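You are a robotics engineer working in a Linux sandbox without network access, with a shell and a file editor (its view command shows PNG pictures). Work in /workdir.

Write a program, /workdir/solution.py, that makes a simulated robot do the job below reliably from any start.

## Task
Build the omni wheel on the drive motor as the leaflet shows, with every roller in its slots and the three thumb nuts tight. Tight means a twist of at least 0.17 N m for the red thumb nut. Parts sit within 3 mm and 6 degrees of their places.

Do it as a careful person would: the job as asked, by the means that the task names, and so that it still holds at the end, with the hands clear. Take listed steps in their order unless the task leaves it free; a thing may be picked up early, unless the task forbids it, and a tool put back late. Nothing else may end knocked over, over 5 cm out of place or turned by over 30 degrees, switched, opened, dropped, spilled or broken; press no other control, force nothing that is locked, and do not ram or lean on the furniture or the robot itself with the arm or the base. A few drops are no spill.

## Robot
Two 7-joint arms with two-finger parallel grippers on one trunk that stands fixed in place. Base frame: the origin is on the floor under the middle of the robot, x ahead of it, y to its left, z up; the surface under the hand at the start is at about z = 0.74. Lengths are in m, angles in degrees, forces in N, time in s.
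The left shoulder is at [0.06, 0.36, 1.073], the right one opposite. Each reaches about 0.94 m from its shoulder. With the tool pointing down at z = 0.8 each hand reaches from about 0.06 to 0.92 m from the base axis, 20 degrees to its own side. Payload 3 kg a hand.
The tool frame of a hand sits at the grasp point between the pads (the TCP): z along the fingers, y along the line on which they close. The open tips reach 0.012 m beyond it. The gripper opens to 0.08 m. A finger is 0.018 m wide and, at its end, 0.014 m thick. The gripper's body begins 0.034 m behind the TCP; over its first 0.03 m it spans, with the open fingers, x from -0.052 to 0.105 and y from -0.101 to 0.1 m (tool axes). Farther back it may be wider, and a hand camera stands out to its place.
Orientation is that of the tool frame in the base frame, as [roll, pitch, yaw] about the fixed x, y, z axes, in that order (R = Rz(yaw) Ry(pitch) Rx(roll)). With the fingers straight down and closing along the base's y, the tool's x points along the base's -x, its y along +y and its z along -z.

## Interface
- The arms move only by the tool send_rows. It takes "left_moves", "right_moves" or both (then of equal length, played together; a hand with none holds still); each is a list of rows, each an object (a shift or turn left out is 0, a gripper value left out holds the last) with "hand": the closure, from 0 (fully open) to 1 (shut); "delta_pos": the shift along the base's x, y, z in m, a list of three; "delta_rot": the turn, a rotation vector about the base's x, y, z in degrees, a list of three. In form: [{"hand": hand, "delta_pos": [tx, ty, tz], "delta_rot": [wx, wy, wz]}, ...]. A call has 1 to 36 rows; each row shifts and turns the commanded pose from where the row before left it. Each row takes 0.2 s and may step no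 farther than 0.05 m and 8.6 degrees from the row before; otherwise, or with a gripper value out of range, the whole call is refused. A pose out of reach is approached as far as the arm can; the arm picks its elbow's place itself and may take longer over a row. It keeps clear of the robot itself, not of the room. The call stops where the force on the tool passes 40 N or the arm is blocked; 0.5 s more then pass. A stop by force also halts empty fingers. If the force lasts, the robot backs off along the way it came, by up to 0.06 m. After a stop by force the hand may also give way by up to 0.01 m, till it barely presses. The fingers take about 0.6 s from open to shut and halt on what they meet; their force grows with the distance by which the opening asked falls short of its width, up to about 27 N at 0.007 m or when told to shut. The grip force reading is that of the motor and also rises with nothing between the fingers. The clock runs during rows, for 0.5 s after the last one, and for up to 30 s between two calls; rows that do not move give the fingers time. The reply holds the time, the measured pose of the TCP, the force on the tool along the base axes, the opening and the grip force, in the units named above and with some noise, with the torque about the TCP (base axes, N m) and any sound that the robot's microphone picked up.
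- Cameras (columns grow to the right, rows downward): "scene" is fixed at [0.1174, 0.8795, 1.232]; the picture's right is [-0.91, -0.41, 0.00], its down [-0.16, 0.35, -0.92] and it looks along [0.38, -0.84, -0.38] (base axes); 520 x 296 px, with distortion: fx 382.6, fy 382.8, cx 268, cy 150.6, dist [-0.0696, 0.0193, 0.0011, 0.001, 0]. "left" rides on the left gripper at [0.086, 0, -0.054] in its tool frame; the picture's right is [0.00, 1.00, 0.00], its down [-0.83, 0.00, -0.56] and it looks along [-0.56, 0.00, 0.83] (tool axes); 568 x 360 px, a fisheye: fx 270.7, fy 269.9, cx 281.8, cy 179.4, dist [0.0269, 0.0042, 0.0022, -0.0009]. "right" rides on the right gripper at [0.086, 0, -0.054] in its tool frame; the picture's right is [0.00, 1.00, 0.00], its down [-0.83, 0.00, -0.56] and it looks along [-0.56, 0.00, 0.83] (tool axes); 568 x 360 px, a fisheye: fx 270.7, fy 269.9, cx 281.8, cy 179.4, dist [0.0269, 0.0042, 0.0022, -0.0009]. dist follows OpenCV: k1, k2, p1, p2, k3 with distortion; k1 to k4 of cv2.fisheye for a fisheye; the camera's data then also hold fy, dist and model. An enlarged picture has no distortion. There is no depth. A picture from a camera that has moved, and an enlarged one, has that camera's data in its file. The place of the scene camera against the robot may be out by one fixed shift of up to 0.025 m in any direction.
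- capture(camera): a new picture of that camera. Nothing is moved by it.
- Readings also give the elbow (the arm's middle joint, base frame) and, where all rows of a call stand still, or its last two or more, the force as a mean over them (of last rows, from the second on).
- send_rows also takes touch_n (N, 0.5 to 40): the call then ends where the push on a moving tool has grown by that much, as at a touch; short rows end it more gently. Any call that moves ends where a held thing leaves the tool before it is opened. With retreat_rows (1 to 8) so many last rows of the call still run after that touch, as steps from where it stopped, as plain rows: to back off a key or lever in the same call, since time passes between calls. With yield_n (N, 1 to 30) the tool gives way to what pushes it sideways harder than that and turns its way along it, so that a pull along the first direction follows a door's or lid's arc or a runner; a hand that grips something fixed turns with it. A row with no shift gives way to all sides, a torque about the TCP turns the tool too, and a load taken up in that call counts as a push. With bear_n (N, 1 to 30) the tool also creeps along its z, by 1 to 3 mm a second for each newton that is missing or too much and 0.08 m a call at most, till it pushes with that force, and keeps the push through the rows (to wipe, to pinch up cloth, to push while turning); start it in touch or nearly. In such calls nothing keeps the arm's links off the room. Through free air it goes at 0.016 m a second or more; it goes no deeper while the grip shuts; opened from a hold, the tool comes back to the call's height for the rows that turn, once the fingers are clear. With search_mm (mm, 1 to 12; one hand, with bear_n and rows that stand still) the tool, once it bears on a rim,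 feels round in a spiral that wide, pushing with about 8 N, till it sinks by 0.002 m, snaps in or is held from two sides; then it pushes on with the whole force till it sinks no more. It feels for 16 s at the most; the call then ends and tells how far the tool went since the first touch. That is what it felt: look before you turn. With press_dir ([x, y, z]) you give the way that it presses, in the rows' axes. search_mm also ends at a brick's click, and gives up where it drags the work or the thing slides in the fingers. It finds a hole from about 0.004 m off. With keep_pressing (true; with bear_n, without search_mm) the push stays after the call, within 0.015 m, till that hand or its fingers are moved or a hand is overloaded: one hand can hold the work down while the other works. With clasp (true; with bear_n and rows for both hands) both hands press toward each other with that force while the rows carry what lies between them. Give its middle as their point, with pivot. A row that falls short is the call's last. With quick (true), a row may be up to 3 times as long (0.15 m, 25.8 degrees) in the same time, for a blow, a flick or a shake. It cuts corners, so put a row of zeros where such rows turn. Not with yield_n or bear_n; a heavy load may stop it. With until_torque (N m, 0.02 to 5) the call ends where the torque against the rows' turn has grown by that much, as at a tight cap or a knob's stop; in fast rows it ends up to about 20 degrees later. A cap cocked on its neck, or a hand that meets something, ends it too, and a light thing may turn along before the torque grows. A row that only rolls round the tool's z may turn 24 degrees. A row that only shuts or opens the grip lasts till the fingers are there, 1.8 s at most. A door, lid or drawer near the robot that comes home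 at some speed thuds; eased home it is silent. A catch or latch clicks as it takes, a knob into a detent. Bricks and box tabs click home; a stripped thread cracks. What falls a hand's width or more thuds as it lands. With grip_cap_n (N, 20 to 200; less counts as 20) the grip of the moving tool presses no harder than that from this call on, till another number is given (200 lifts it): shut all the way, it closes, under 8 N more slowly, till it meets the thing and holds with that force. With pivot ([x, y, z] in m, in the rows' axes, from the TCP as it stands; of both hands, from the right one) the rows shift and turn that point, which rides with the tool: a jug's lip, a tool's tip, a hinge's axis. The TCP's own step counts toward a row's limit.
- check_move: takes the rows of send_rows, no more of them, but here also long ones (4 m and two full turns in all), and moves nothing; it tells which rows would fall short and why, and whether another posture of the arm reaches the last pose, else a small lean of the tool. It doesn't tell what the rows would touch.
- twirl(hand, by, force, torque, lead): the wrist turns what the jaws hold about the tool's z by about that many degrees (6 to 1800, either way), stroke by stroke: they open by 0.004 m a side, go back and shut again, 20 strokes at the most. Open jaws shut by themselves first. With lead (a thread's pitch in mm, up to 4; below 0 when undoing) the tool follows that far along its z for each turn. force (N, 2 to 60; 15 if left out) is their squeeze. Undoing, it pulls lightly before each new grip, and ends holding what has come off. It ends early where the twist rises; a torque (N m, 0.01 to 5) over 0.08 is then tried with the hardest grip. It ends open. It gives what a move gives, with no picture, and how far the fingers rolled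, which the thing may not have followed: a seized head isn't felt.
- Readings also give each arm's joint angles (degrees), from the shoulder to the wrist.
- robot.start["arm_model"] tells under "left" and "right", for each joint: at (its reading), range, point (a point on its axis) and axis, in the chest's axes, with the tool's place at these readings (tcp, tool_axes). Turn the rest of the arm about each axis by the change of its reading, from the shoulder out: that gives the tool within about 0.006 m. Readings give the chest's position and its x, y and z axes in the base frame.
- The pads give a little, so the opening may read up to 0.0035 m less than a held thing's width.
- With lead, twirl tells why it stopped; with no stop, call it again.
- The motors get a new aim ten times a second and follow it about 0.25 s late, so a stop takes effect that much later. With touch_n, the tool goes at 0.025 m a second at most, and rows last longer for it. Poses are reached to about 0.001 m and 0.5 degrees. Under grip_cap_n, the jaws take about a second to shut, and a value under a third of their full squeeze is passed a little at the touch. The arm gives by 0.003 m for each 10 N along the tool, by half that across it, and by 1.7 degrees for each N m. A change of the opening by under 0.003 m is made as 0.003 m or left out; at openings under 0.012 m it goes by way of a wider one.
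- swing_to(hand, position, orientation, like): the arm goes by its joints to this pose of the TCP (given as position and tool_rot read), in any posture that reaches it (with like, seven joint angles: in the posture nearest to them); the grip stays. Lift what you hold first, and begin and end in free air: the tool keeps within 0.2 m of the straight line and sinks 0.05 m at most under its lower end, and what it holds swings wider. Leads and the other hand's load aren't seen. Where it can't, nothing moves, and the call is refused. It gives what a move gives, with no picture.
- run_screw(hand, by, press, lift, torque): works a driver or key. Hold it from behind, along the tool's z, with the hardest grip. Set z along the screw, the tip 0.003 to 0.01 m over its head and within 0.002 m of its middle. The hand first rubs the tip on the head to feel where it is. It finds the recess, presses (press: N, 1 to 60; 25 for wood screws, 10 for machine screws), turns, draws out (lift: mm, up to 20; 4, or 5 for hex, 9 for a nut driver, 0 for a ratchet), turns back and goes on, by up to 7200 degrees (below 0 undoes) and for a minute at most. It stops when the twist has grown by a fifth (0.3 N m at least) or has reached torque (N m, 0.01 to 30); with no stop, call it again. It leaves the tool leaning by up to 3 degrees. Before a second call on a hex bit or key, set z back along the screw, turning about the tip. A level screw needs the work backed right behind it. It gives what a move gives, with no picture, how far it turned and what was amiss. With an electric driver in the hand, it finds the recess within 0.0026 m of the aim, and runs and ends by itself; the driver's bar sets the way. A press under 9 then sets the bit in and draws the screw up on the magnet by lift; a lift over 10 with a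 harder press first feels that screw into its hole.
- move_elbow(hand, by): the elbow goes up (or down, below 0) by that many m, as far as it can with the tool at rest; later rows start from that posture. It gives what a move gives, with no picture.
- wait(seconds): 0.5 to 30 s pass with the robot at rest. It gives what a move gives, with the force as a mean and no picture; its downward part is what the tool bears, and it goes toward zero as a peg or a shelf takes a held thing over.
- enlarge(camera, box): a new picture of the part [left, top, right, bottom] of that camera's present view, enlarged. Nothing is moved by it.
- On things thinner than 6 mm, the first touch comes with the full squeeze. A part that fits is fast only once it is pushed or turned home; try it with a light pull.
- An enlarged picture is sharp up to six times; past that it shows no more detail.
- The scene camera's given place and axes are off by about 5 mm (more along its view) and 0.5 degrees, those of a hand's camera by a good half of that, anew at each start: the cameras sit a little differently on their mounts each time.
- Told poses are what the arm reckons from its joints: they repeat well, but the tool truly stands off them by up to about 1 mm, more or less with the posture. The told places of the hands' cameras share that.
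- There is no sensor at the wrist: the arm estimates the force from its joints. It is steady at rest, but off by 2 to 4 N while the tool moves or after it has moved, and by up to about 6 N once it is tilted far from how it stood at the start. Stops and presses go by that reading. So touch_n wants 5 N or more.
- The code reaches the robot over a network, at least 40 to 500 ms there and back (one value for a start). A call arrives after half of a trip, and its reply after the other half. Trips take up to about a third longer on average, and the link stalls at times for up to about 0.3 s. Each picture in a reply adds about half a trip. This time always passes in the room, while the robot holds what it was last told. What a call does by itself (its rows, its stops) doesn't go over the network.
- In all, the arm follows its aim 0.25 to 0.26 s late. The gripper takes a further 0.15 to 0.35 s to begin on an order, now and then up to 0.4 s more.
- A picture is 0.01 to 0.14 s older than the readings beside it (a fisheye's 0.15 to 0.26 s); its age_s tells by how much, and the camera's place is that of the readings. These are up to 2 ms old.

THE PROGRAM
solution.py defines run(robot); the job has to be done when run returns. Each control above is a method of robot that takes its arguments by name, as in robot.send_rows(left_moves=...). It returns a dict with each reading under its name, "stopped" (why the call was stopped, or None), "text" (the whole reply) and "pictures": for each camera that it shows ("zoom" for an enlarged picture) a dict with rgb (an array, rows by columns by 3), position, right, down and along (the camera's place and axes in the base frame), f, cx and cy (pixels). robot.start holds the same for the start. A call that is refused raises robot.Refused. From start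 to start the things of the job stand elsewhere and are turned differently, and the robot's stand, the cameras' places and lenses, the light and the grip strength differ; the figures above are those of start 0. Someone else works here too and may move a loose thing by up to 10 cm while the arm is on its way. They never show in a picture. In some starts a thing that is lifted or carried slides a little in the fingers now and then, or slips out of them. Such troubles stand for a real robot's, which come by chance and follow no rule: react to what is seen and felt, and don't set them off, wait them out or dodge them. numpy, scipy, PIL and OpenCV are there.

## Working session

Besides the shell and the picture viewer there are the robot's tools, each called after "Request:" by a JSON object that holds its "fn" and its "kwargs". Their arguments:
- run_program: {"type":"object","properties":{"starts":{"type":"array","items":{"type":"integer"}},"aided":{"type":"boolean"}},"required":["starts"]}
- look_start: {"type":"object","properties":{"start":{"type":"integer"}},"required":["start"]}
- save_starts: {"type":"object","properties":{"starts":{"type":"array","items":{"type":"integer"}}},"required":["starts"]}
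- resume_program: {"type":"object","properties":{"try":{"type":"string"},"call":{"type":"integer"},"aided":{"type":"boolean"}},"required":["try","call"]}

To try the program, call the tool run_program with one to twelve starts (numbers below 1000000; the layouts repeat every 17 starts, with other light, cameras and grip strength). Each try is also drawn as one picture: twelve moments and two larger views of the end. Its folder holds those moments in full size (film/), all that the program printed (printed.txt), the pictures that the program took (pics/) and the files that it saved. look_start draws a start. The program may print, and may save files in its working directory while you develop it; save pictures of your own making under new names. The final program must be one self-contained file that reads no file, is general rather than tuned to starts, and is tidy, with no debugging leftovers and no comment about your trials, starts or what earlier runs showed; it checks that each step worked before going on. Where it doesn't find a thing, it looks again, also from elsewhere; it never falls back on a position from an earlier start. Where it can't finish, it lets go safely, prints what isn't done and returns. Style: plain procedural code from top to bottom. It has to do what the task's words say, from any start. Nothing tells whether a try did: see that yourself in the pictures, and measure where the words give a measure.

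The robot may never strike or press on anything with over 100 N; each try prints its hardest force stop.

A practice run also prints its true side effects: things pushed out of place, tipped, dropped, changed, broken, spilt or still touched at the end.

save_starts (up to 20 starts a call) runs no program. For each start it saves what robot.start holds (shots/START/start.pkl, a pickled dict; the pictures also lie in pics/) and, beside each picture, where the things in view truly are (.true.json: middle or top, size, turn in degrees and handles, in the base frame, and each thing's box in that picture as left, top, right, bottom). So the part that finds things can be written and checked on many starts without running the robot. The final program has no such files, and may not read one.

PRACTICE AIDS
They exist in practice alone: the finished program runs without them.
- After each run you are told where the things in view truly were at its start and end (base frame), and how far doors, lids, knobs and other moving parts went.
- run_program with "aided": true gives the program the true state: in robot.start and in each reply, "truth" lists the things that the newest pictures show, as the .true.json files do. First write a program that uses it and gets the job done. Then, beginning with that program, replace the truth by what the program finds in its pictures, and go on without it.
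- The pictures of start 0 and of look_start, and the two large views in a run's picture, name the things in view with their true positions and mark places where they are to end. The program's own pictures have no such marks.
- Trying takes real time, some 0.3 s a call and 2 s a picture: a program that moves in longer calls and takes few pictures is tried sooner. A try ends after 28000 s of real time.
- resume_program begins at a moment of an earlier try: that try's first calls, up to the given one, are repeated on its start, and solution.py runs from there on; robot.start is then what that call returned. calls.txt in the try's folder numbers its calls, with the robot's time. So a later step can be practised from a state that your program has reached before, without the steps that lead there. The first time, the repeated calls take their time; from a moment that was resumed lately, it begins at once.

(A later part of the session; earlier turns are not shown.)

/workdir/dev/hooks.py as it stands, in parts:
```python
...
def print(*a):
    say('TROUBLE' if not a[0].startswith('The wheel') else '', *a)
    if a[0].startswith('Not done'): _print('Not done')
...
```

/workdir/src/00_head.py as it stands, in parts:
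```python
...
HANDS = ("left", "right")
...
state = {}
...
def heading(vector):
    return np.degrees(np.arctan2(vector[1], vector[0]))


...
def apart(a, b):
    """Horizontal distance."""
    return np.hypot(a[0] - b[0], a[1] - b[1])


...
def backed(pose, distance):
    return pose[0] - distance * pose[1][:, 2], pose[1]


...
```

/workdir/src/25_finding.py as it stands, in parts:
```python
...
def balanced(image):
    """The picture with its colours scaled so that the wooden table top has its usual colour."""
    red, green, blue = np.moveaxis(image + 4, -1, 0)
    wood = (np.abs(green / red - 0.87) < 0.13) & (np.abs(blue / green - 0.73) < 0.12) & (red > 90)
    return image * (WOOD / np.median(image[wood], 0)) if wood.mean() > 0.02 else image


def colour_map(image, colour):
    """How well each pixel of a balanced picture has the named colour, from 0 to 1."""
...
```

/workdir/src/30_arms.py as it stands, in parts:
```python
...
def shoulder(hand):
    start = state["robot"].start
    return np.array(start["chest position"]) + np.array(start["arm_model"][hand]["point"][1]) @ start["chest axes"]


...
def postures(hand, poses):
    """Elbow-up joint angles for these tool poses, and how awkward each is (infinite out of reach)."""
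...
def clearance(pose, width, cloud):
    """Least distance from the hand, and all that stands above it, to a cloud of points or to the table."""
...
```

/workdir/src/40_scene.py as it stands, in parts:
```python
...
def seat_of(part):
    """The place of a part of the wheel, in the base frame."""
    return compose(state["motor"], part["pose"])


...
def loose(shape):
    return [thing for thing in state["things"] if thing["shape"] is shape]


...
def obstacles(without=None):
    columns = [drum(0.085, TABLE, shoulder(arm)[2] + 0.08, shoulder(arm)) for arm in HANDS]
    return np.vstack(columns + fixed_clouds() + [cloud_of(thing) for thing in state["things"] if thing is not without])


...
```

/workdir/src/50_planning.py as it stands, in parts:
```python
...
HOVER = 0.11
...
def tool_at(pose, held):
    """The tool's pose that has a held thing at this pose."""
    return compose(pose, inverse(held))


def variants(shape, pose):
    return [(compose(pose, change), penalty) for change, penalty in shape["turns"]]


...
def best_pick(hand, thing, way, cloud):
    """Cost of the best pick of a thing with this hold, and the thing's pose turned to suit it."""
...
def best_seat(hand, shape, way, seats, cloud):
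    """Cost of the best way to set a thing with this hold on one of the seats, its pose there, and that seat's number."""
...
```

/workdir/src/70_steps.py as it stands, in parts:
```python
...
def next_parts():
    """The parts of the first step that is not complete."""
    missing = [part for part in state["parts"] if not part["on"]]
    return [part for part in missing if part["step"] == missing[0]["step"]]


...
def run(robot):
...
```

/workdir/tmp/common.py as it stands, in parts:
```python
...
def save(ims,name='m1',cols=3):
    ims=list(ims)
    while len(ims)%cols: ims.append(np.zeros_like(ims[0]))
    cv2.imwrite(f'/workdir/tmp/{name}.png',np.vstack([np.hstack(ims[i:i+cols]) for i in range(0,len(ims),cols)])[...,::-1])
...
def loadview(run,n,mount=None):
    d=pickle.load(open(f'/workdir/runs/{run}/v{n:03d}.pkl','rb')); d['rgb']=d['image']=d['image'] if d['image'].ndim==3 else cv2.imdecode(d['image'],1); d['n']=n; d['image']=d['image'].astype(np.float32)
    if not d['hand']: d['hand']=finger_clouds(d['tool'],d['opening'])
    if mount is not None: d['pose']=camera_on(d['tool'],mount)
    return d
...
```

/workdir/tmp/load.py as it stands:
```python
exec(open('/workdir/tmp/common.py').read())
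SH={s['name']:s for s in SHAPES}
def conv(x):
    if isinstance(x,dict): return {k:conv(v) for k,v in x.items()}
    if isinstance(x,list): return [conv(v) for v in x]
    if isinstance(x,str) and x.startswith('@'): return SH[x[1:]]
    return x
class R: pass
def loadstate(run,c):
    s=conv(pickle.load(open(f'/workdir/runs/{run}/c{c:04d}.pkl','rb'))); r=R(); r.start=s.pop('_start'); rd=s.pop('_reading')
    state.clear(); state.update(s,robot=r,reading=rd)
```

```bash
cd /workdir && cat tmp/common.py | head -30; cat > tmp/why.py <<'EOF'
import sys
exec(open('/workdir/tmp/load.py').read())
np.set_printoptions(precision=2, suppress=True, linewidth=200)
loadstate(sys.argv[1], int(sys.argv[2]))
print('motor', state['motor'][0], heading(state['motor'][1][:,0]), 'leaflet', state['leaflet'][0], heading(state['leaflet'][1][:,0]))
print('shoulders', shoulder('left'), shoulder('right'))
for t in state['things']: print(t['shape']['name'], t['pose'][0]*1000, '%.0f'%(1000*apart(t['pose'][0], state['motor'][0])), '%.0f' % heading(t['pose'][1][:,0]))
parts=next_parts(); shape=parts[0]['shape']
print('next', shape['name'])
for t in loose(shape):
    cloud=obstacles(t)
    for hand in HANDS:
        for way in shape['holds']:
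            sc=best_seat(hand, shape, way, [seat_of(p) for p in parts], cloud)[0]
            pc=best_pick(hand, t, way, cloud)[0]
            opts=variants(shape,t['pose']); poses=[tool_at(p, way['held']) for p,_ in opts]
            j,a=postures(hand,poses); j2,a2=postures(hand,[backed(p,HOVER) for p in poses])
            print(hand, 'pen %.2f'%way['penalty'], 'seat %.2f pick %.2f'%(sc,pc), 'awk', a[:6], a2[:6], 'room', np.array([clearance(p,way['gap'],cloud) for p in poses[:6]])*1000)
EOF
python3 tmp/why.py 023_start39 101; ls runs/023_start47/c06*.pkl | head -3
```

```text
import glob,pickle,json,sys
src=''.join(open(f).read() for f in sorted(glob.glob('/workdir/src/*.py')))
exec(compile(src,'sol','exec'))
np.set_printoptions(precision=2,suppress=True,linewidth=200)
MR=np.array([[0,1,0],[-0.8265,0,-0.563],[-0.563,0,0.8265]]).T; _U,_,_V=np.linalg.svd(MR);MR=_U@_V
def oldview(d,m=np.zeros(6)):
    A=np.array([d['right'],d['down'],d['along']]).T; U,_,V=np.linalg.svd(A); Rt=U@V@MR.T
    tool=(d['tool'][0],Rt); m=np.array(m,float)
    return dict(rgb=d['rgb'],image=cv2.GaussianBlur(d['rgb'].astype(np.float32),(0,0),0.8),f=d['f'],centre=np.array([d['cx'],d['cy']]),tool=tool,
       pose=compose(tool,(np.array([0.086,0,-0.0547])+m[:3]/1000,turn(np.radians(m[3:]))@MR)),hand=[])
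def overlay(view,pts,sc=1,im=None,col=(255,0,255)):
    if im is None: im=cv2.resize(view['rgb'],None,fx=sc,fy=sc,interpolation=cv2.INTER_CUBIC)
    for q in project(view,pts): cv2.circle(im,tuple(np.round(np.clip(q+0.5,-999,2999)*sc*16-8).astype(int).tolist()),12,col,-1,cv2.LINE_AA,4)
    return im
def save(ims,name='m1',cols=3):
    ims=list(ims)
    while len(ims)%cols: ims.append(np.zeros_like(ims[0]))
    cv2.imwrite(f'/workdir/tmp/{name}.png',np.vstack([np.hstack(ims[i:i+cols]) for i in range(0,len(ims),cols)])[...,::-1])
def truth(s): 
    return json.load(open(f'/workdir/shots/{s}/pics/000_left.true.json'))['things']

def loadview(run,n,mount=None):
    d=pickle.load(open(f'/workdir/runs/{run}/v{n:03d}.pkl','rb')); d['rgb']=d['image']=d['image'] if d['image'].ndim==3 else cv2.imdecode(d['image'],1); d['n']=n; d['image']=d['image'].astype(np.float32)
    if not d['hand']: d['hand']=finger_clouds(d['tool'],d['opening'])
    if mount is not None: d['pose']=camera_on(d['tool'],mount)
    return d
def runtruth(run): return pickle.load(open(f'/workdir/runs/{run}/truth.pkl','rb'))
S9=[1,2,3,6,9,10,11,12,13,14]
motor [0.42 0.06 0.74] -88.06078214475609 leaflet [0.64 0.1  0.74] -4.5
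shoulders [0.06 0.36 1.07] [ 0.06 -0.36  1.07]
white star plate [504.76 476.2  748.9 ] 428 30
orange star plate [485.06 280.46 765.43] 233 26
grey star plate [302.45 234.31 748.86] 215 22
clamp ring [270.85  16.28 745.35] 156 40
blue roller [217.61  47.3  752.5 ] 204 -126
blue roller [ 303.58 -329.12  752.5 ] 403 179
blue roller [ 338.76 -263.31  752.5 ] 330 109
blue roller [ 236.01 -266.55  752.5 ] 372 -19
blue roller [ 267.91 -201.38  752.5 ] 300 -41
blue roller [ 370.08 -144.73  752.5 ] 207 -82
blue roller [ 299.76 -141.92  752.5 ] 232 -6
blue roller [ 565.58 -130.01  752.5 ] 235 -93
blue roller [ 215.32 -126.56  752.5 ] 276 -106
blue roller [435.67 -75.7  752.5 ] 132 -60
blue roller [289.84 -62.07 752.5 ] 177 49
red thumb nut [ 451.73 -406.94  756.01] 464 -1
red thumb nut [ 581.77 -182.55  756.19] 287 -2
red thumb nut [563.22 -54.14 756.24] 179 -1
next grey star plate
left pen 0.23 seat 0.03 pick inf awk [0.24 0.29  inf 0.26 0.28 0.2 ] [0.31  inf  inf  inf 0.61 0.15] room [0.62 0.59 0.73 1.5  1.43 0.69]
left pen 0.40 seat 0.01 pick inf awk [0.09 0.34  inf 0.41 0.19 0.03] [0.04  inf  inf  inf 0.25 0.  ] room [  0.63   0.6  -20.97   1.49   1.42   0.69]
right pen 0.23 seat 0.66 pick inf awk [0.49  inf  inf  inf  inf 0.48] [0.4   inf  inf  inf  inf 0.31] room [0.62 0.59 0.73 1.5  1.43 0.69]
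right pen 0.40 seat 0.61 pick inf awk [0.39  inf  inf  inf  inf 0.38] [0.27  inf  inf  inf  inf 0.17] room [  0.63   0.6  -20.97   1.49   1.42   0.69]
runs/023_start47/c0602.pkl
runs/023_start47/c0606.pkl
runs/023_start47/c0610.pkl
```

View /workdir/runs/023_start39/film.png

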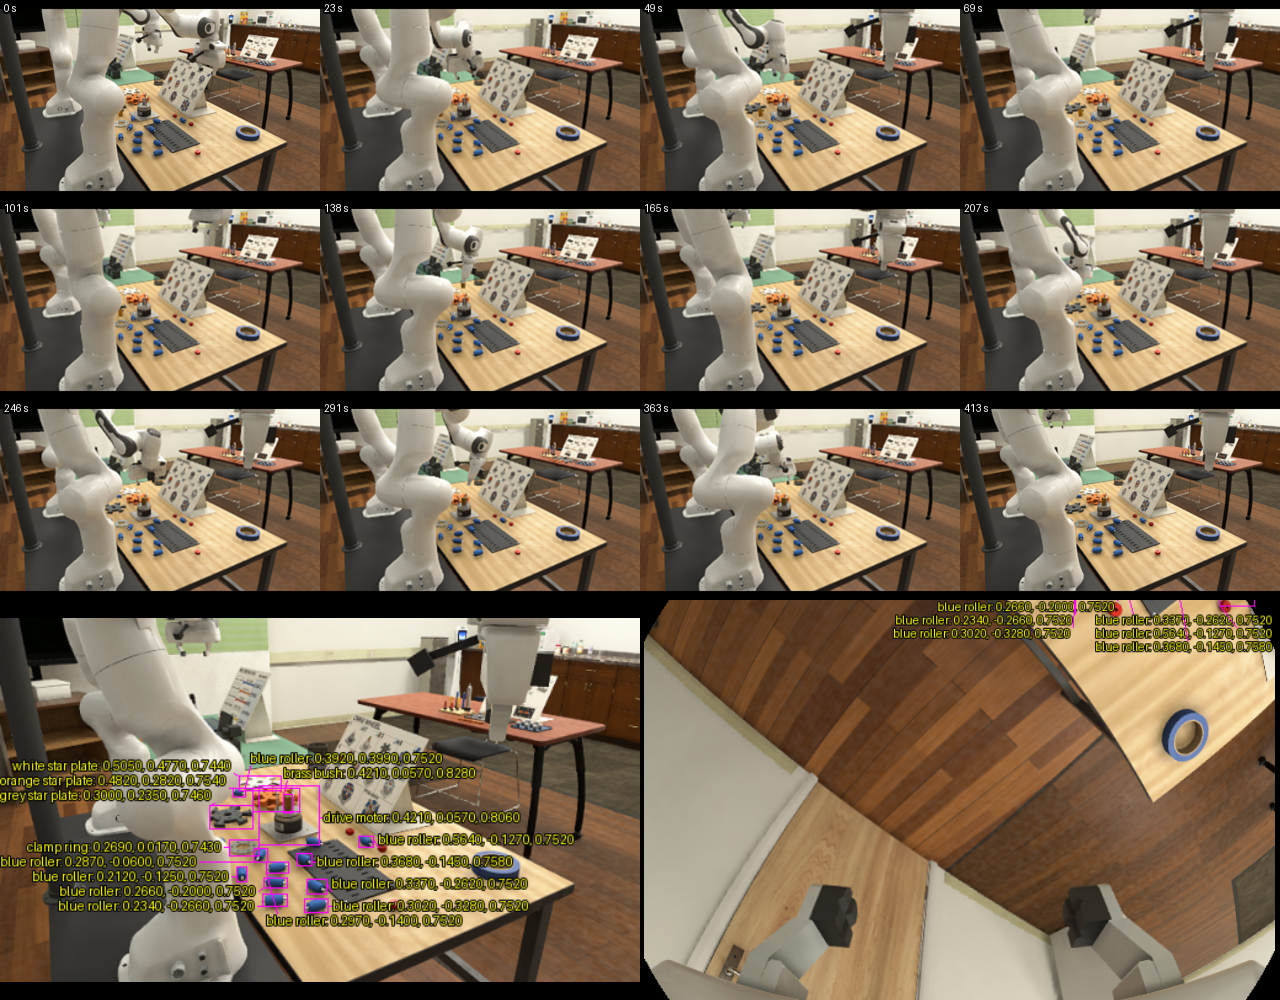

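```bash
cd /workdir && python3 tmp/why.py 023_start47 602 | cut -c1-190; grep -n "c5[5-9][0-9]" runs/023_start34/log.txt | cut -c1-220 | head -30
```

```text
motor [0.43 0.16 0.74] -87.17222715234942 leaflet [0.6  0.15 0.74] 0.0
shoulders [0.06 0.36 1.07] [ 0.06 -0.36  1.07]
clamp ring [273.16 119.85 743.62] 163 42
red thumb nut [ 288.33 -280.07  756.48] 465 -0
red thumb nut [ 560.12 -239.39  756.63] 423 -0
red thumb nut [298.55 -53.82 756.03] 253 1
next clamp ring
left pen 0.00 seat 0.04 pick inf awk [0.47  inf 0.47 0.47 0.47 0.47] [0.76  inf 0.76 0.76 0.76 0.76] room [  0.76 -14.46   0.99  -5.94 -14.46   0.99]
left pen 0.25 seat 0.00 pick inf awk [0.19 0.15 1.68 0.1  0.12 0.13] [0.54  inf  inf 0.67 0.17 0.1 ] room [  0.85 -14.4    1.     0.77 -12.46   1.12]
left pen 0.25 seat 0.11 pick inf awk [0.43 0.13 0.13 0.19 0.15 1.68] [ inf 0.39 0.1  0.54  inf  inf] room [  0.77 -12.46  -2.74  -9.02 -14.4    1.  ]
left pen 0.50 seat 0.01 pick inf awk [0.06 0.18  inf 0.2  0.07 0.  ] [0.21  inf  inf  inf 0.2  0.  ] room [-15.53 -20.1  -15.64   0.77  -7.33 -20.62]
left pen 0.00 seat 0.04 pick inf awk [ inf 0.47 0.47 0.47 0.47 0.47] [ inf 0.76 0.76 0.76 0.76 0.76] room [ 0.71 -3.65 -9.93  0.71 -3.65  0.92]
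left pen 0.25 seat 0.02 pick inf awk [0.2   inf 0.06 0.11 0.12 0.16] [ inf  inf  inf 0.38 0.07 0.24] room [-15.9    0.82  -1.85   0.71 -17.37   1.04]
left pen 0.25 seat 0.09 pick inf awk [0.24 0.12 0.16 0.2   inf 0.62] [ inf 0.07 0.24  inf  inf  inf] room [  0.71 -17.37 -15.71 -15.9    0.82   0.92]
left pen 0.50 seat 0.00 pick inf awk [0.11  inf 0.19 0.15 0.01 0.01] [ inf  inf 1.32 0.56 0.01 0.  ] room [-20.96 -20.4    0.92   0.71 -20.88 -15.06]
right pen 0.00 seat 0.81 pick inf awk [0.64 0.64 0.64 0.64  inf 0.64] [0.65 0.65 0.65 0.65  inf 0.65] room [  0.76 -14.46   0.99  -5.94 -14.46   0.99]
right pen 0.25 seat 0.74 pick inf awk [0.57 0.76 0.68  inf  inf 0.56] [0.49  inf  inf 0.55 1.11 0.32] room [  0.85 -14.4    1.     0.77 -12.46   1.12]
right pen 0.25 seat 0.79 pick inf awk [ inf  inf 0.56 0.57 1.29  inf] [0.55 0.64 0.32 0.49  inf  inf] room [  0.77 -12.46  -2.74  -9.02 -14.4    1.  ]
right pen 0.50 seat 0.67 pick inf awk [0.46  inf  inf  inf  inf 0.3 ] [0.36  inf  inf  inf 0.54 0.07] room [-15.53 -20.1  -15.64   0.77  -7.33 -20.62]
right pen 0.00 seat 0.79 pick inf awk [0.64 0.64 0.64 0.64 1.35 0.64] [0.65 0.65 0.65 0.66 1.33 0.65] room [ 0.71 -3.65 -9.93  0.71 -3.65  0.92]
right pen 0.25 seat 0.73 pick inf awk [0.67  inf 0.48  inf 0.73 0.52] [0.7   inf  inf 0.9  0.41 0.36] room [-15.9    0.82  -1.85   0.71 -17.37   1.04]
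right pen 0.25 seat 0.79 pick inf awk [ inf 0.73 0.52 0.67  inf 0.66] [0.71 0.41 0.36 0.7   inf  inf] room [  0.71 -17.37 -15.71 -15.9    0.82   0.92]
right pen 0.50 seat 0.65 pick inf awk [0.71  inf 0.72  inf 0.47 0.31] [0.75  inf  inf  inf 0.14 0.14] room [-20.96 -20.4    0.92   0.71 -20.88 -15.06]
220: 859.0 c551   fit v97 white star plate q=1.00 [0.2 0.5 0.8] mm [-0.3 -0.1  0.1] deg
221: 859.0 c551 CHECK_WHEEL
222: 864.1 c555   fit v98 white star plate q=0.99 [0.2 0.5 0.7] mm [-0.3 -0.2  0.1] deg
223: 864.1 c555 PICK clamp ring left cost 3.32 [ 287.2 -199.2  746.5] d 196 lean 15 yaw 178 w 0.078 [  65.   42.    0.  107.   22.   40. -134.]
224: 869.1 c559   fit v99 clamp ring q=1.00 [1.6 2.4 1.6] mm [ 0.2 -0.1 -0.4] deg
225: 872.7 c562   fit v100 clamp ring q=0.99 [-0.2  0.2  0. ] mm [ 0.  -0.1  0. ] deg
226: 875.8 c563   feel  [-0.8 -0.1 -0.6] mm [ 0.1 -0.3  0.2] deg F [2.6, 1.4, -0.3]
227: 881.2 c567   shut 0.0768 36.2 [1.4, -0.3, -0.3]
228: 886.2 c570   ! swing_to stopped (left hand): the held thing left the tool; the commanded pose is now the measured one | 
229: 886.2 c570 TROUBLE Trying again: the left arm was stopped on its way: stopped (left hand): the held thing left the tool; the commanded pose is now the measured one
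230: 887.4 c571 SEARCH
231: 892.3 c575 note v101 lacking [('metal', 1)] loose 3
232: 900.3 c579 note v102 lacking [('metal', 1)] loose 3
233: 912.5 c586 note v103 lacking [('metal', 1)] loose 3
234: 918.7 c590 note v104 lacking [('metal', 1)] loose 3
235: 926.7 c594 note v105 lacking [('metal', 1)] loose 3
236: 932.0 c598 note v106 lacking [('metal', 1)] loose 3
```

```bash
cd /workdir && grep -n " c8[6-9][0-9] " runs/023_start50/log.txt | cut -c1-220 | head -30; grep -E "TROUBLE|tight" runs/023_start50/log.txt | tail -1 | cut -c1-200; cat runs/023_start50/printed.txt | tail -30 | cut -c1-200
```

```text
377:1234.6 c862   fit v145 red thumb nut q=0.99 [-0.2  0.3 -0.1] mm [-0.1  0.1  0. ] deg
378:1237.2 c864   shut 0.0231 35.2 [-0.8, 1.0, 0.7]
379:1237.2 c864   nut z 135.1 right [  14.   28.   24.  114.  -16.   41. -133.]
380:1238.5 c865   roll -42 {'until_torque': 0.23} STOP turned 11
381:1240.2 c866   roll -140 {'until_torque': 0.4} STOP turned 31
382:1243.4 c868 PICK red thumb nut right cost 2.72 [ 362.6 -345.8  758.5] d 375 lean 24 yaw 180 w 0.024 [   2.   17.    0.  154.    2.   33. -179.]
383:1249.2 c872   fit v146 red thumb nut q=0.89 [ 1.1  0.6 -1.8] mm [-0.2 -1.2 -0.1] deg
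384:1253.6 c875   fit v147 red thumb nut q=0.99 [-2.8  0.3 -2. ] mm [ 0.   1.2 -0. ] deg
385:1256.7 c876   feel  [-0.1 -0.4  0.3] mm [ 0.1 -0.1  0.3] deg F [-1.1, 0.6, -0.9]
386:1260.7 c880   shut 0.0229 35.3 [-2.0, -1.5, 0.2]
387:1265.1 c883   ! swing_to stopped (right hand): the held thing left the tool; the commanded pose is now the measured one | heard: thud
388:1265.1 c883 TROUBLE Trying again: the right arm was stopped on its way: stopped (right hand): the held thing left the tool; the commanded pose is now the measured one
389:1266.8 c884 SEARCH
390:1273.6 c888 note v148 lacking [('red', 1)] loose 0
391:1285.5 c895 note v149 lacking [('red', 1)] loose 0
3828.2 c2735 TROUBLE Not done: red thumb nut
Not done
```

```bash
cd /workdir && cat tmp/sh.py | head -30; python3 tmp/sh.py 023_start50 148 149 150 151 152 153
```

```text
# usage: sh.py run n n n ... [-r raw] : views with fits overlaid
import sys,os
exec(open('/workdir/tmp/common.py').read())
args=[a for a in sys.argv[1:] if not a.startswith('-')]
SH={s['name']:s for s in SHAPES+(MOTOR,)}
ims=[];run=None
for a in args:
    if not a.isdigit(): run=a; continue
    n=int(a); v=loadview(run,n); im=v['rgb'].copy()
    fn=f'/workdir/runs/{run}/f{n:03d}.pkl'
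    if os.path.exists(fn) and '-r' not in sys.argv:
        f=open(fn,'rb')
        while True:
            try: name,g,p,q=pickle.load(f)
            except EOFError: break
            for pose,col in ((g,(0,255,0)),(p,(255,0,255))):
                if col[1] and '-g' not in sys.argv: continue
                pts=SH[name]['outline'](placed(inverse(pose),v['pose'][0]))[0]
                overlay(v,placed(pose,pts),im=im,col=col)
    cv2.putText(im,f'{run} v{n}',(5,18),0,0.55,(255,255,0),2); ims.append(im)
save(ims,'m1',min(3,len(ims)))
```

View /workdir/tmp/m1.png

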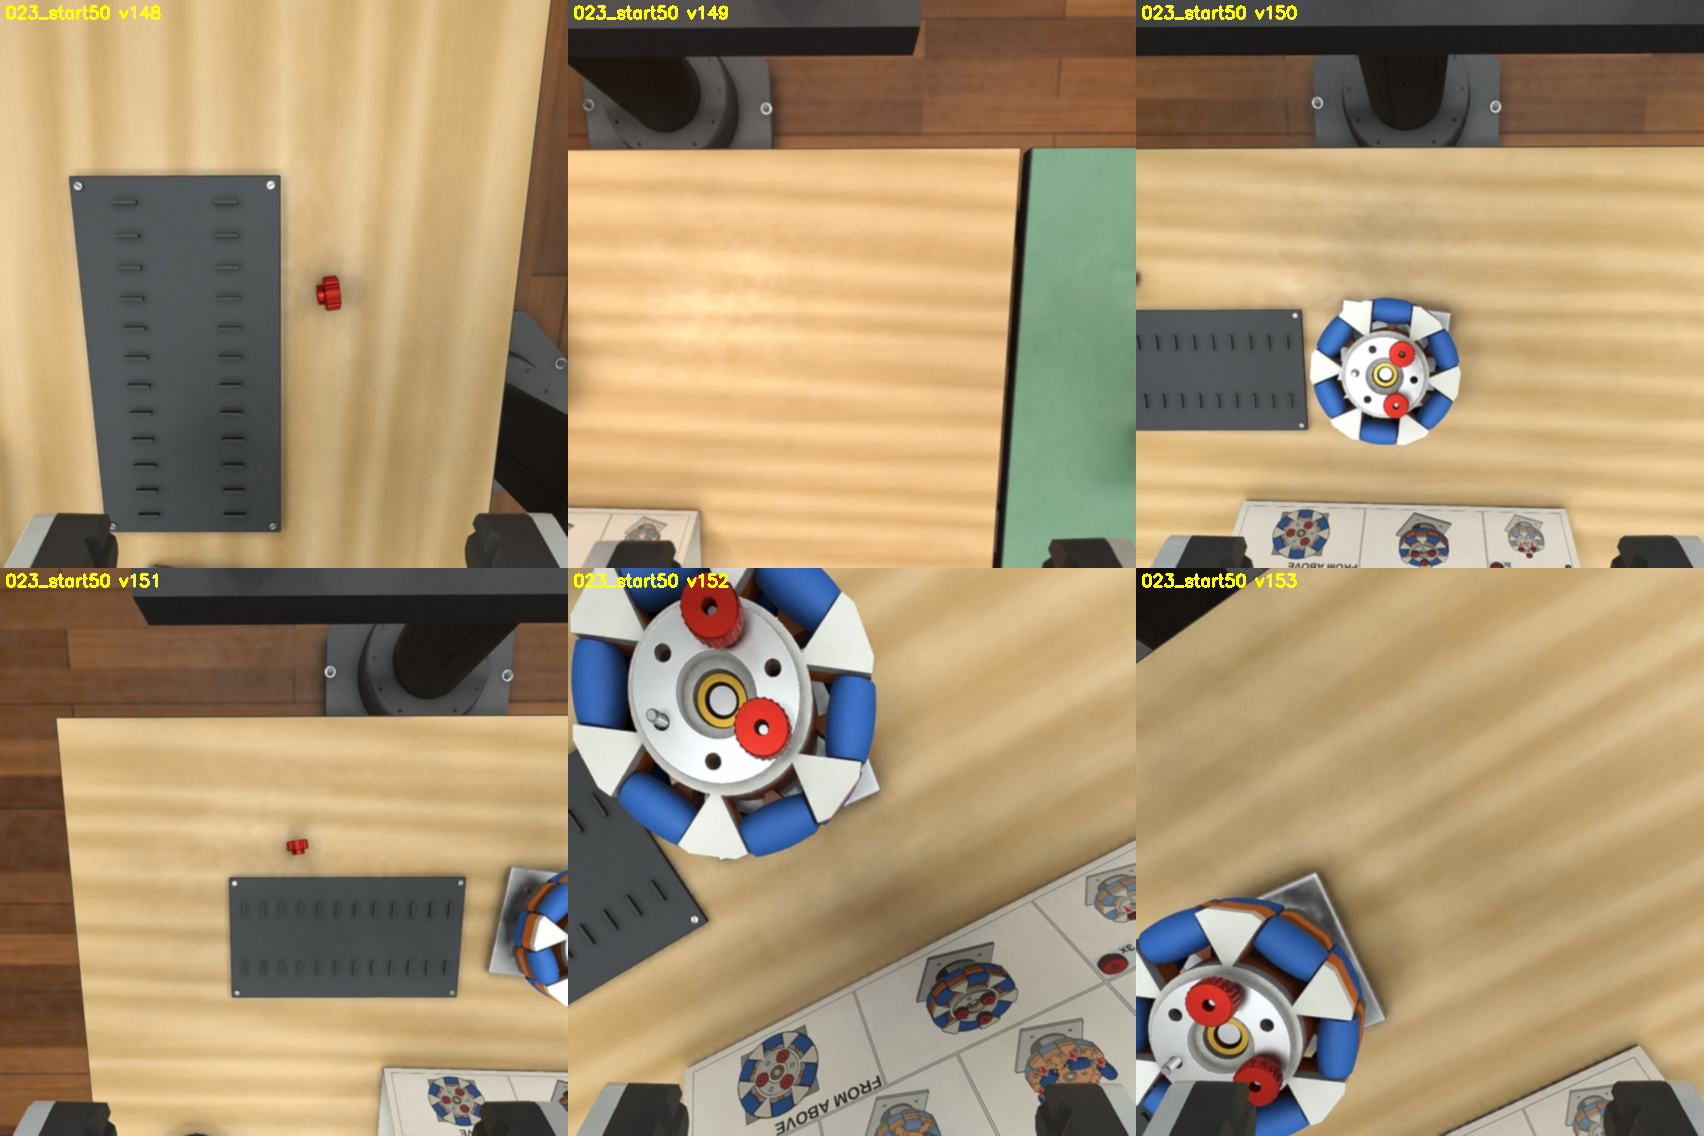

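```bash
cd /workdir && python3 tmp/sh.py 023_start34 100 101 103 105 106 107; grep -n "CHECK" -A2 runs/023_start34/log.txt | sed -n 18,30p | cut -c1-200
```

```text
253-1036.9 c666   fit v121 white star plate q=0.86 [-0.4 -0.3 -0.6] mm [-0.3  0.1  0.1] deg
254-1036.9 c666 SEARCH
--
276:1188.2 c758 CHECK_WHEEL
277-1197.7 c764   fit v142 white star plate q=0.88 [ 0.1  0.1 -0.6] mm [-0.2  0.2  0. ] deg
278-1197.7 c764 SEARCH
--
300:1344.4 c854 CHECK_WHEEL
301-1353.0 c860   fit v163 white star plate q=0.88 [-0.  -0.1 -0.3] mm [-0.2 -0.1  0. ] deg
302-1353.0 c860 SEARCH
--
324:1502.8 c952 CHECK_WHEEL
325-1512.0 c958   fit v184 white star plate q=0.90 [-0.1 -0.1 -0.6] mm [-0.1  0.2 -0. ] deg
```

View /workdir/tmp/m1.png

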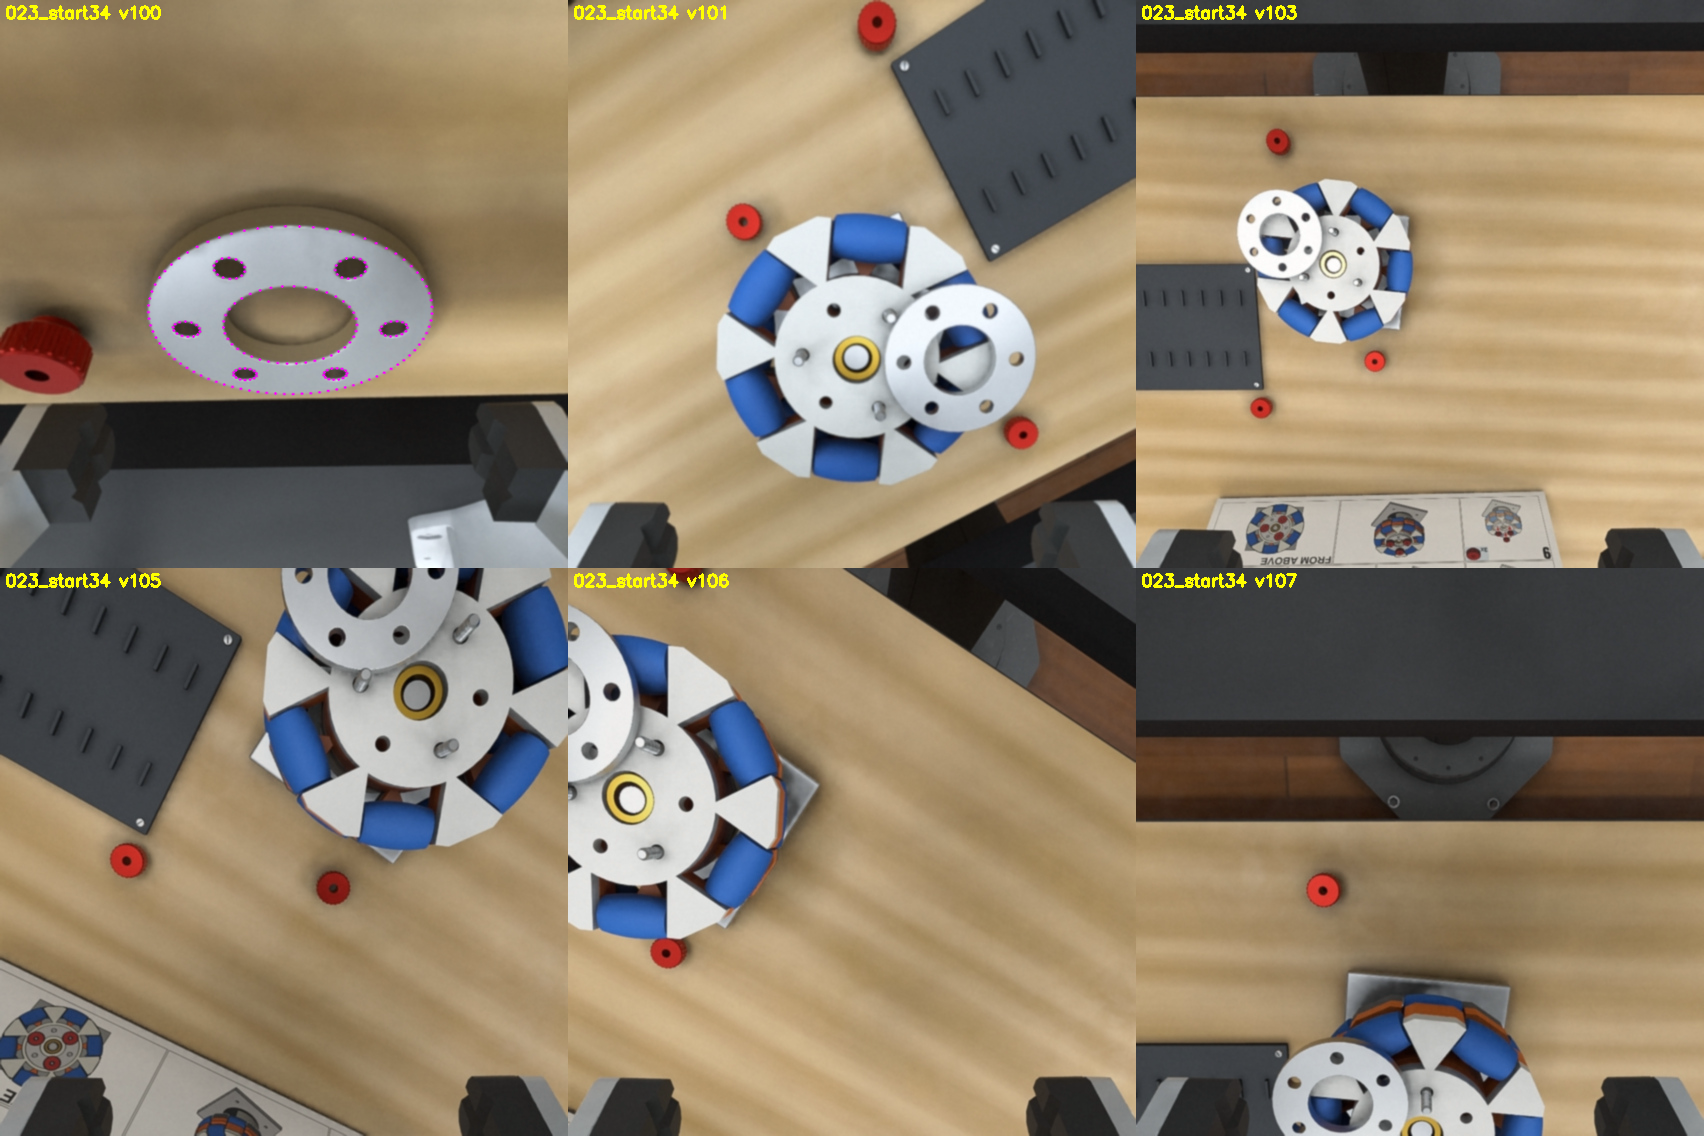

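```bash
cd /workdir && for d in runs/0*; do [ -f $d/log.txt ] && awk -v d=$(basename $d) '/PICK/{p=$0} /left the tool/&&/!/{split(p,a," "); print d, a[4],a[5], "|", $4,$5,$6,$7,$8, ($0~/thud/?"THUD":"")}' $d/log.txt; done; ls runs | wc -l; cat dev/drop.py; cat blob.py; cat dev/stop.py
```

```text
019_start20 white star | send_rows stopped in row 4 
020_start23 orange star | send_rows stopped in row 4 THUD
020_start23 blue roller | send_rows stopped in row 4 
020_start25 clamp ring | send_rows stopped in row 3 
023_start34 clamp ring | swing_to stopped (left hand): the 
023_start43 blue roller | swing_to stopped (right hand): the THUD
023_start43 blue roller | swing_to stopped (right hand): the 
023_start50 blue roller | send_rows stopped in row 3 
023_start50 red thumb | swing_to stopped (right hand): the THUD
62


def work():
    search()
    for rnd in range(3):
        for thing in loose(BUSH) + loose(NUT):
            try:
                c = plan([thing], spare_seats(thing['shape'], thing['pose'][0]), False)
                if not c: say('no plan'); continue
                pick(c); hand = c['hand']; load = state['load'][hand]
                p = compose(tool(hand), load['held'])
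                move(hand, raised(tool(hand), TABLE + load['shape']['height'] + (0.06, 0.08, 0.1)[rnd] - p[0][2]))
                p = compose(tool(hand), load['held'])
                set_fingers(hand, load['way']['gap']); state['load'][hand] = None
                move(hand, raised(tool(hand), 0.06))
                v, _ = look_down(np.r_[p[0][:2], TABLE], 0.25, 0.1)
                say('DROPPED', load['shape']['name'], v['n'], p[0] * 1000)
                take_note(v)
            except Trouble as t:
                recover(t)
import sys,base64,zlib
run,call=sys.argv[1],int(sys.argv[2])
b=base64.b64encode(zlib.compress(open(f'/workdir/runs/{run}/c{call:04d}.pkl','rb').read())).decode()
open('/workdir/dev/blob.py','w').write(f"BLOB={b!r}\nCALLS={call}\n")


_adv = advance
def advance():
    return _adv() or bool(state['parts'][0]['on'])
```

```bash
cd /workdir && nproc; ls runs | tail -32 | tr '\n' ' '; grep -H "DROPPED\|note" runs/021*/log.txt runs/022*/log.txt | cut -c1-170 | head -60
```

```text
2
017_start1 018_start1 019_start17 019_start20 019_start22 019_start26 020_start18 020_start19 020_start21 020_start23 020_start24 020_start25 020_start27 020_start28 020_start29 020_start30 020_start31 020_start32 021_start32 022_start32 023_start33 023_start34 023_start37 023_start39 023_start40 023_start42 023_start43 023_start46 023_start47 023_start48 023_start50 023_start58 runs/021_start32/log.txt:  60.5 c42 note v0 lacking [('metal', 1), ('blue', 11), ('red', 2), ('brass', 1)] loose 5
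runs/021_start32/log.txt:  77.7 c49 note v1 lacking [('blue', 2)] loose 18
runs/021_start32/log.txt:  90.3 c53 note v2 lacking [] loose 20
runs/021_start32/log.txt: 121.9 c74 DROPPED brass bush 5 [ 369.7 -126.3  844.3]
runs/021_start32/log.txt: 121.9 c74 note v5 lacking [('brass', 1)] loose 19
runs/021_start32/log.txt: 158.8 c100 DROPPED red thumb nut 8 [345.4 108.8 816.4]
runs/021_start32/log.txt: 158.8 c100 note v8 lacking [('brass', 1)] loose 19
runs/021_start32/log.txt: 209.3 c135 DROPPED red thumb nut 13 [376.2 -81.1 815.8]
runs/021_start32/log.txt: 209.3 c135 note v13 lacking [('brass', 1)] loose 19
runs/021_start32/log.txt: 236.0 c156 DROPPED red thumb nut 16 [ 379.1 -182.2  836.4]
runs/021_start32/log.txt: 236.0 c156 note v16 lacking [('red', 1), ('brass', 1)] loose 18
runs/021_start32/log.txt: 271.7 c182 DROPPED red thumb nut 19 [346.3 109.  836.7]
runs/021_start32/log.txt: 271.7 c182 note v19 lacking [('red', 1), ('brass', 1)] loose 18
runs/021_start32/log.txt: 307.9 c208 DROPPED red thumb nut 22 [374.  -80.8 837. ]
runs/021_start32/log.txt: 307.9 c208 note v22 lacking [('red', 1), ('brass', 1)] loose 18
runs/021_start32/log.txt: 345.3 c234 DROPPED red thumb nut 25 [347.1 110.6 856.5]
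runs/021_start32/log.txt: 345.3 c234 note v25 lacking [('red', 1), ('brass', 1)] loose 18
runs/021_start32/log.txt: 378.7 c257 DROPPED red thumb nut 28 [374.9 -81.1 856.2]
runs/021_start32/log.txt: 378.7 c257 note v28 lacking [('red', 1), ('brass', 1)] loose 18
runs/022_start32/log.txt: 133.6 c45 note v0 lacking [('metal', 1), ('blue', 11), ('red', 2), ('brass', 1)] loose 5
runs/022_start32/log.txt: 150.8 c52 note v1 lacking [('blue', 2)] loose 18
runs/022_start32/log.txt: 162.1 c56 note v2 lacking [] loose 20
```

```bash
cd /workdir && cat > tmp/crop.py <<'EOF'
# usage: crop.py run n n ... : crops round red blobs
import sys
exec(open('/workdir/tmp/common.py').read())
ims=[];run=None
for a in sys.argv[1:]:
    if not a.isdigit(): run=a; continue
    v=loadview(run,int(a)); m=(colour_map(balanced(v['image']),'red')>0.5).astype(np.uint8)
    n,l,st,c=cv2.connectedComponentsWithStats(m)
    for k in np.argsort(np.linalg.norm(c[1:]-284,axis=1))+1:
        if st[k,4]<150: continue
        h=max(st[k,2],st[k,3])*0.75; s=280/(2*h); x,y=st[k,0]+st[k,2]/2,st[k,1]+st[k,3]/2
        im=cv2.warpAffine(v['rgb'],np.float32([[s,0,140-s*x],[0,s,140-s*y]]),(280,280),flags=cv2.INTER_CUBIC)
        cv2.putText(im,f'{run[-7:]} v{a} {2*h/1.5:.0f}px',(3,14),0,0.45,(255,255,0),1); ims.append(im); break
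save(ims,'m1',min(5,len(ims)))
EOF
python3 tmp/crop.py 021_start32 16 13 14 15 023_start50 148 151 146 147 145 130
```

```text
(no output)
```

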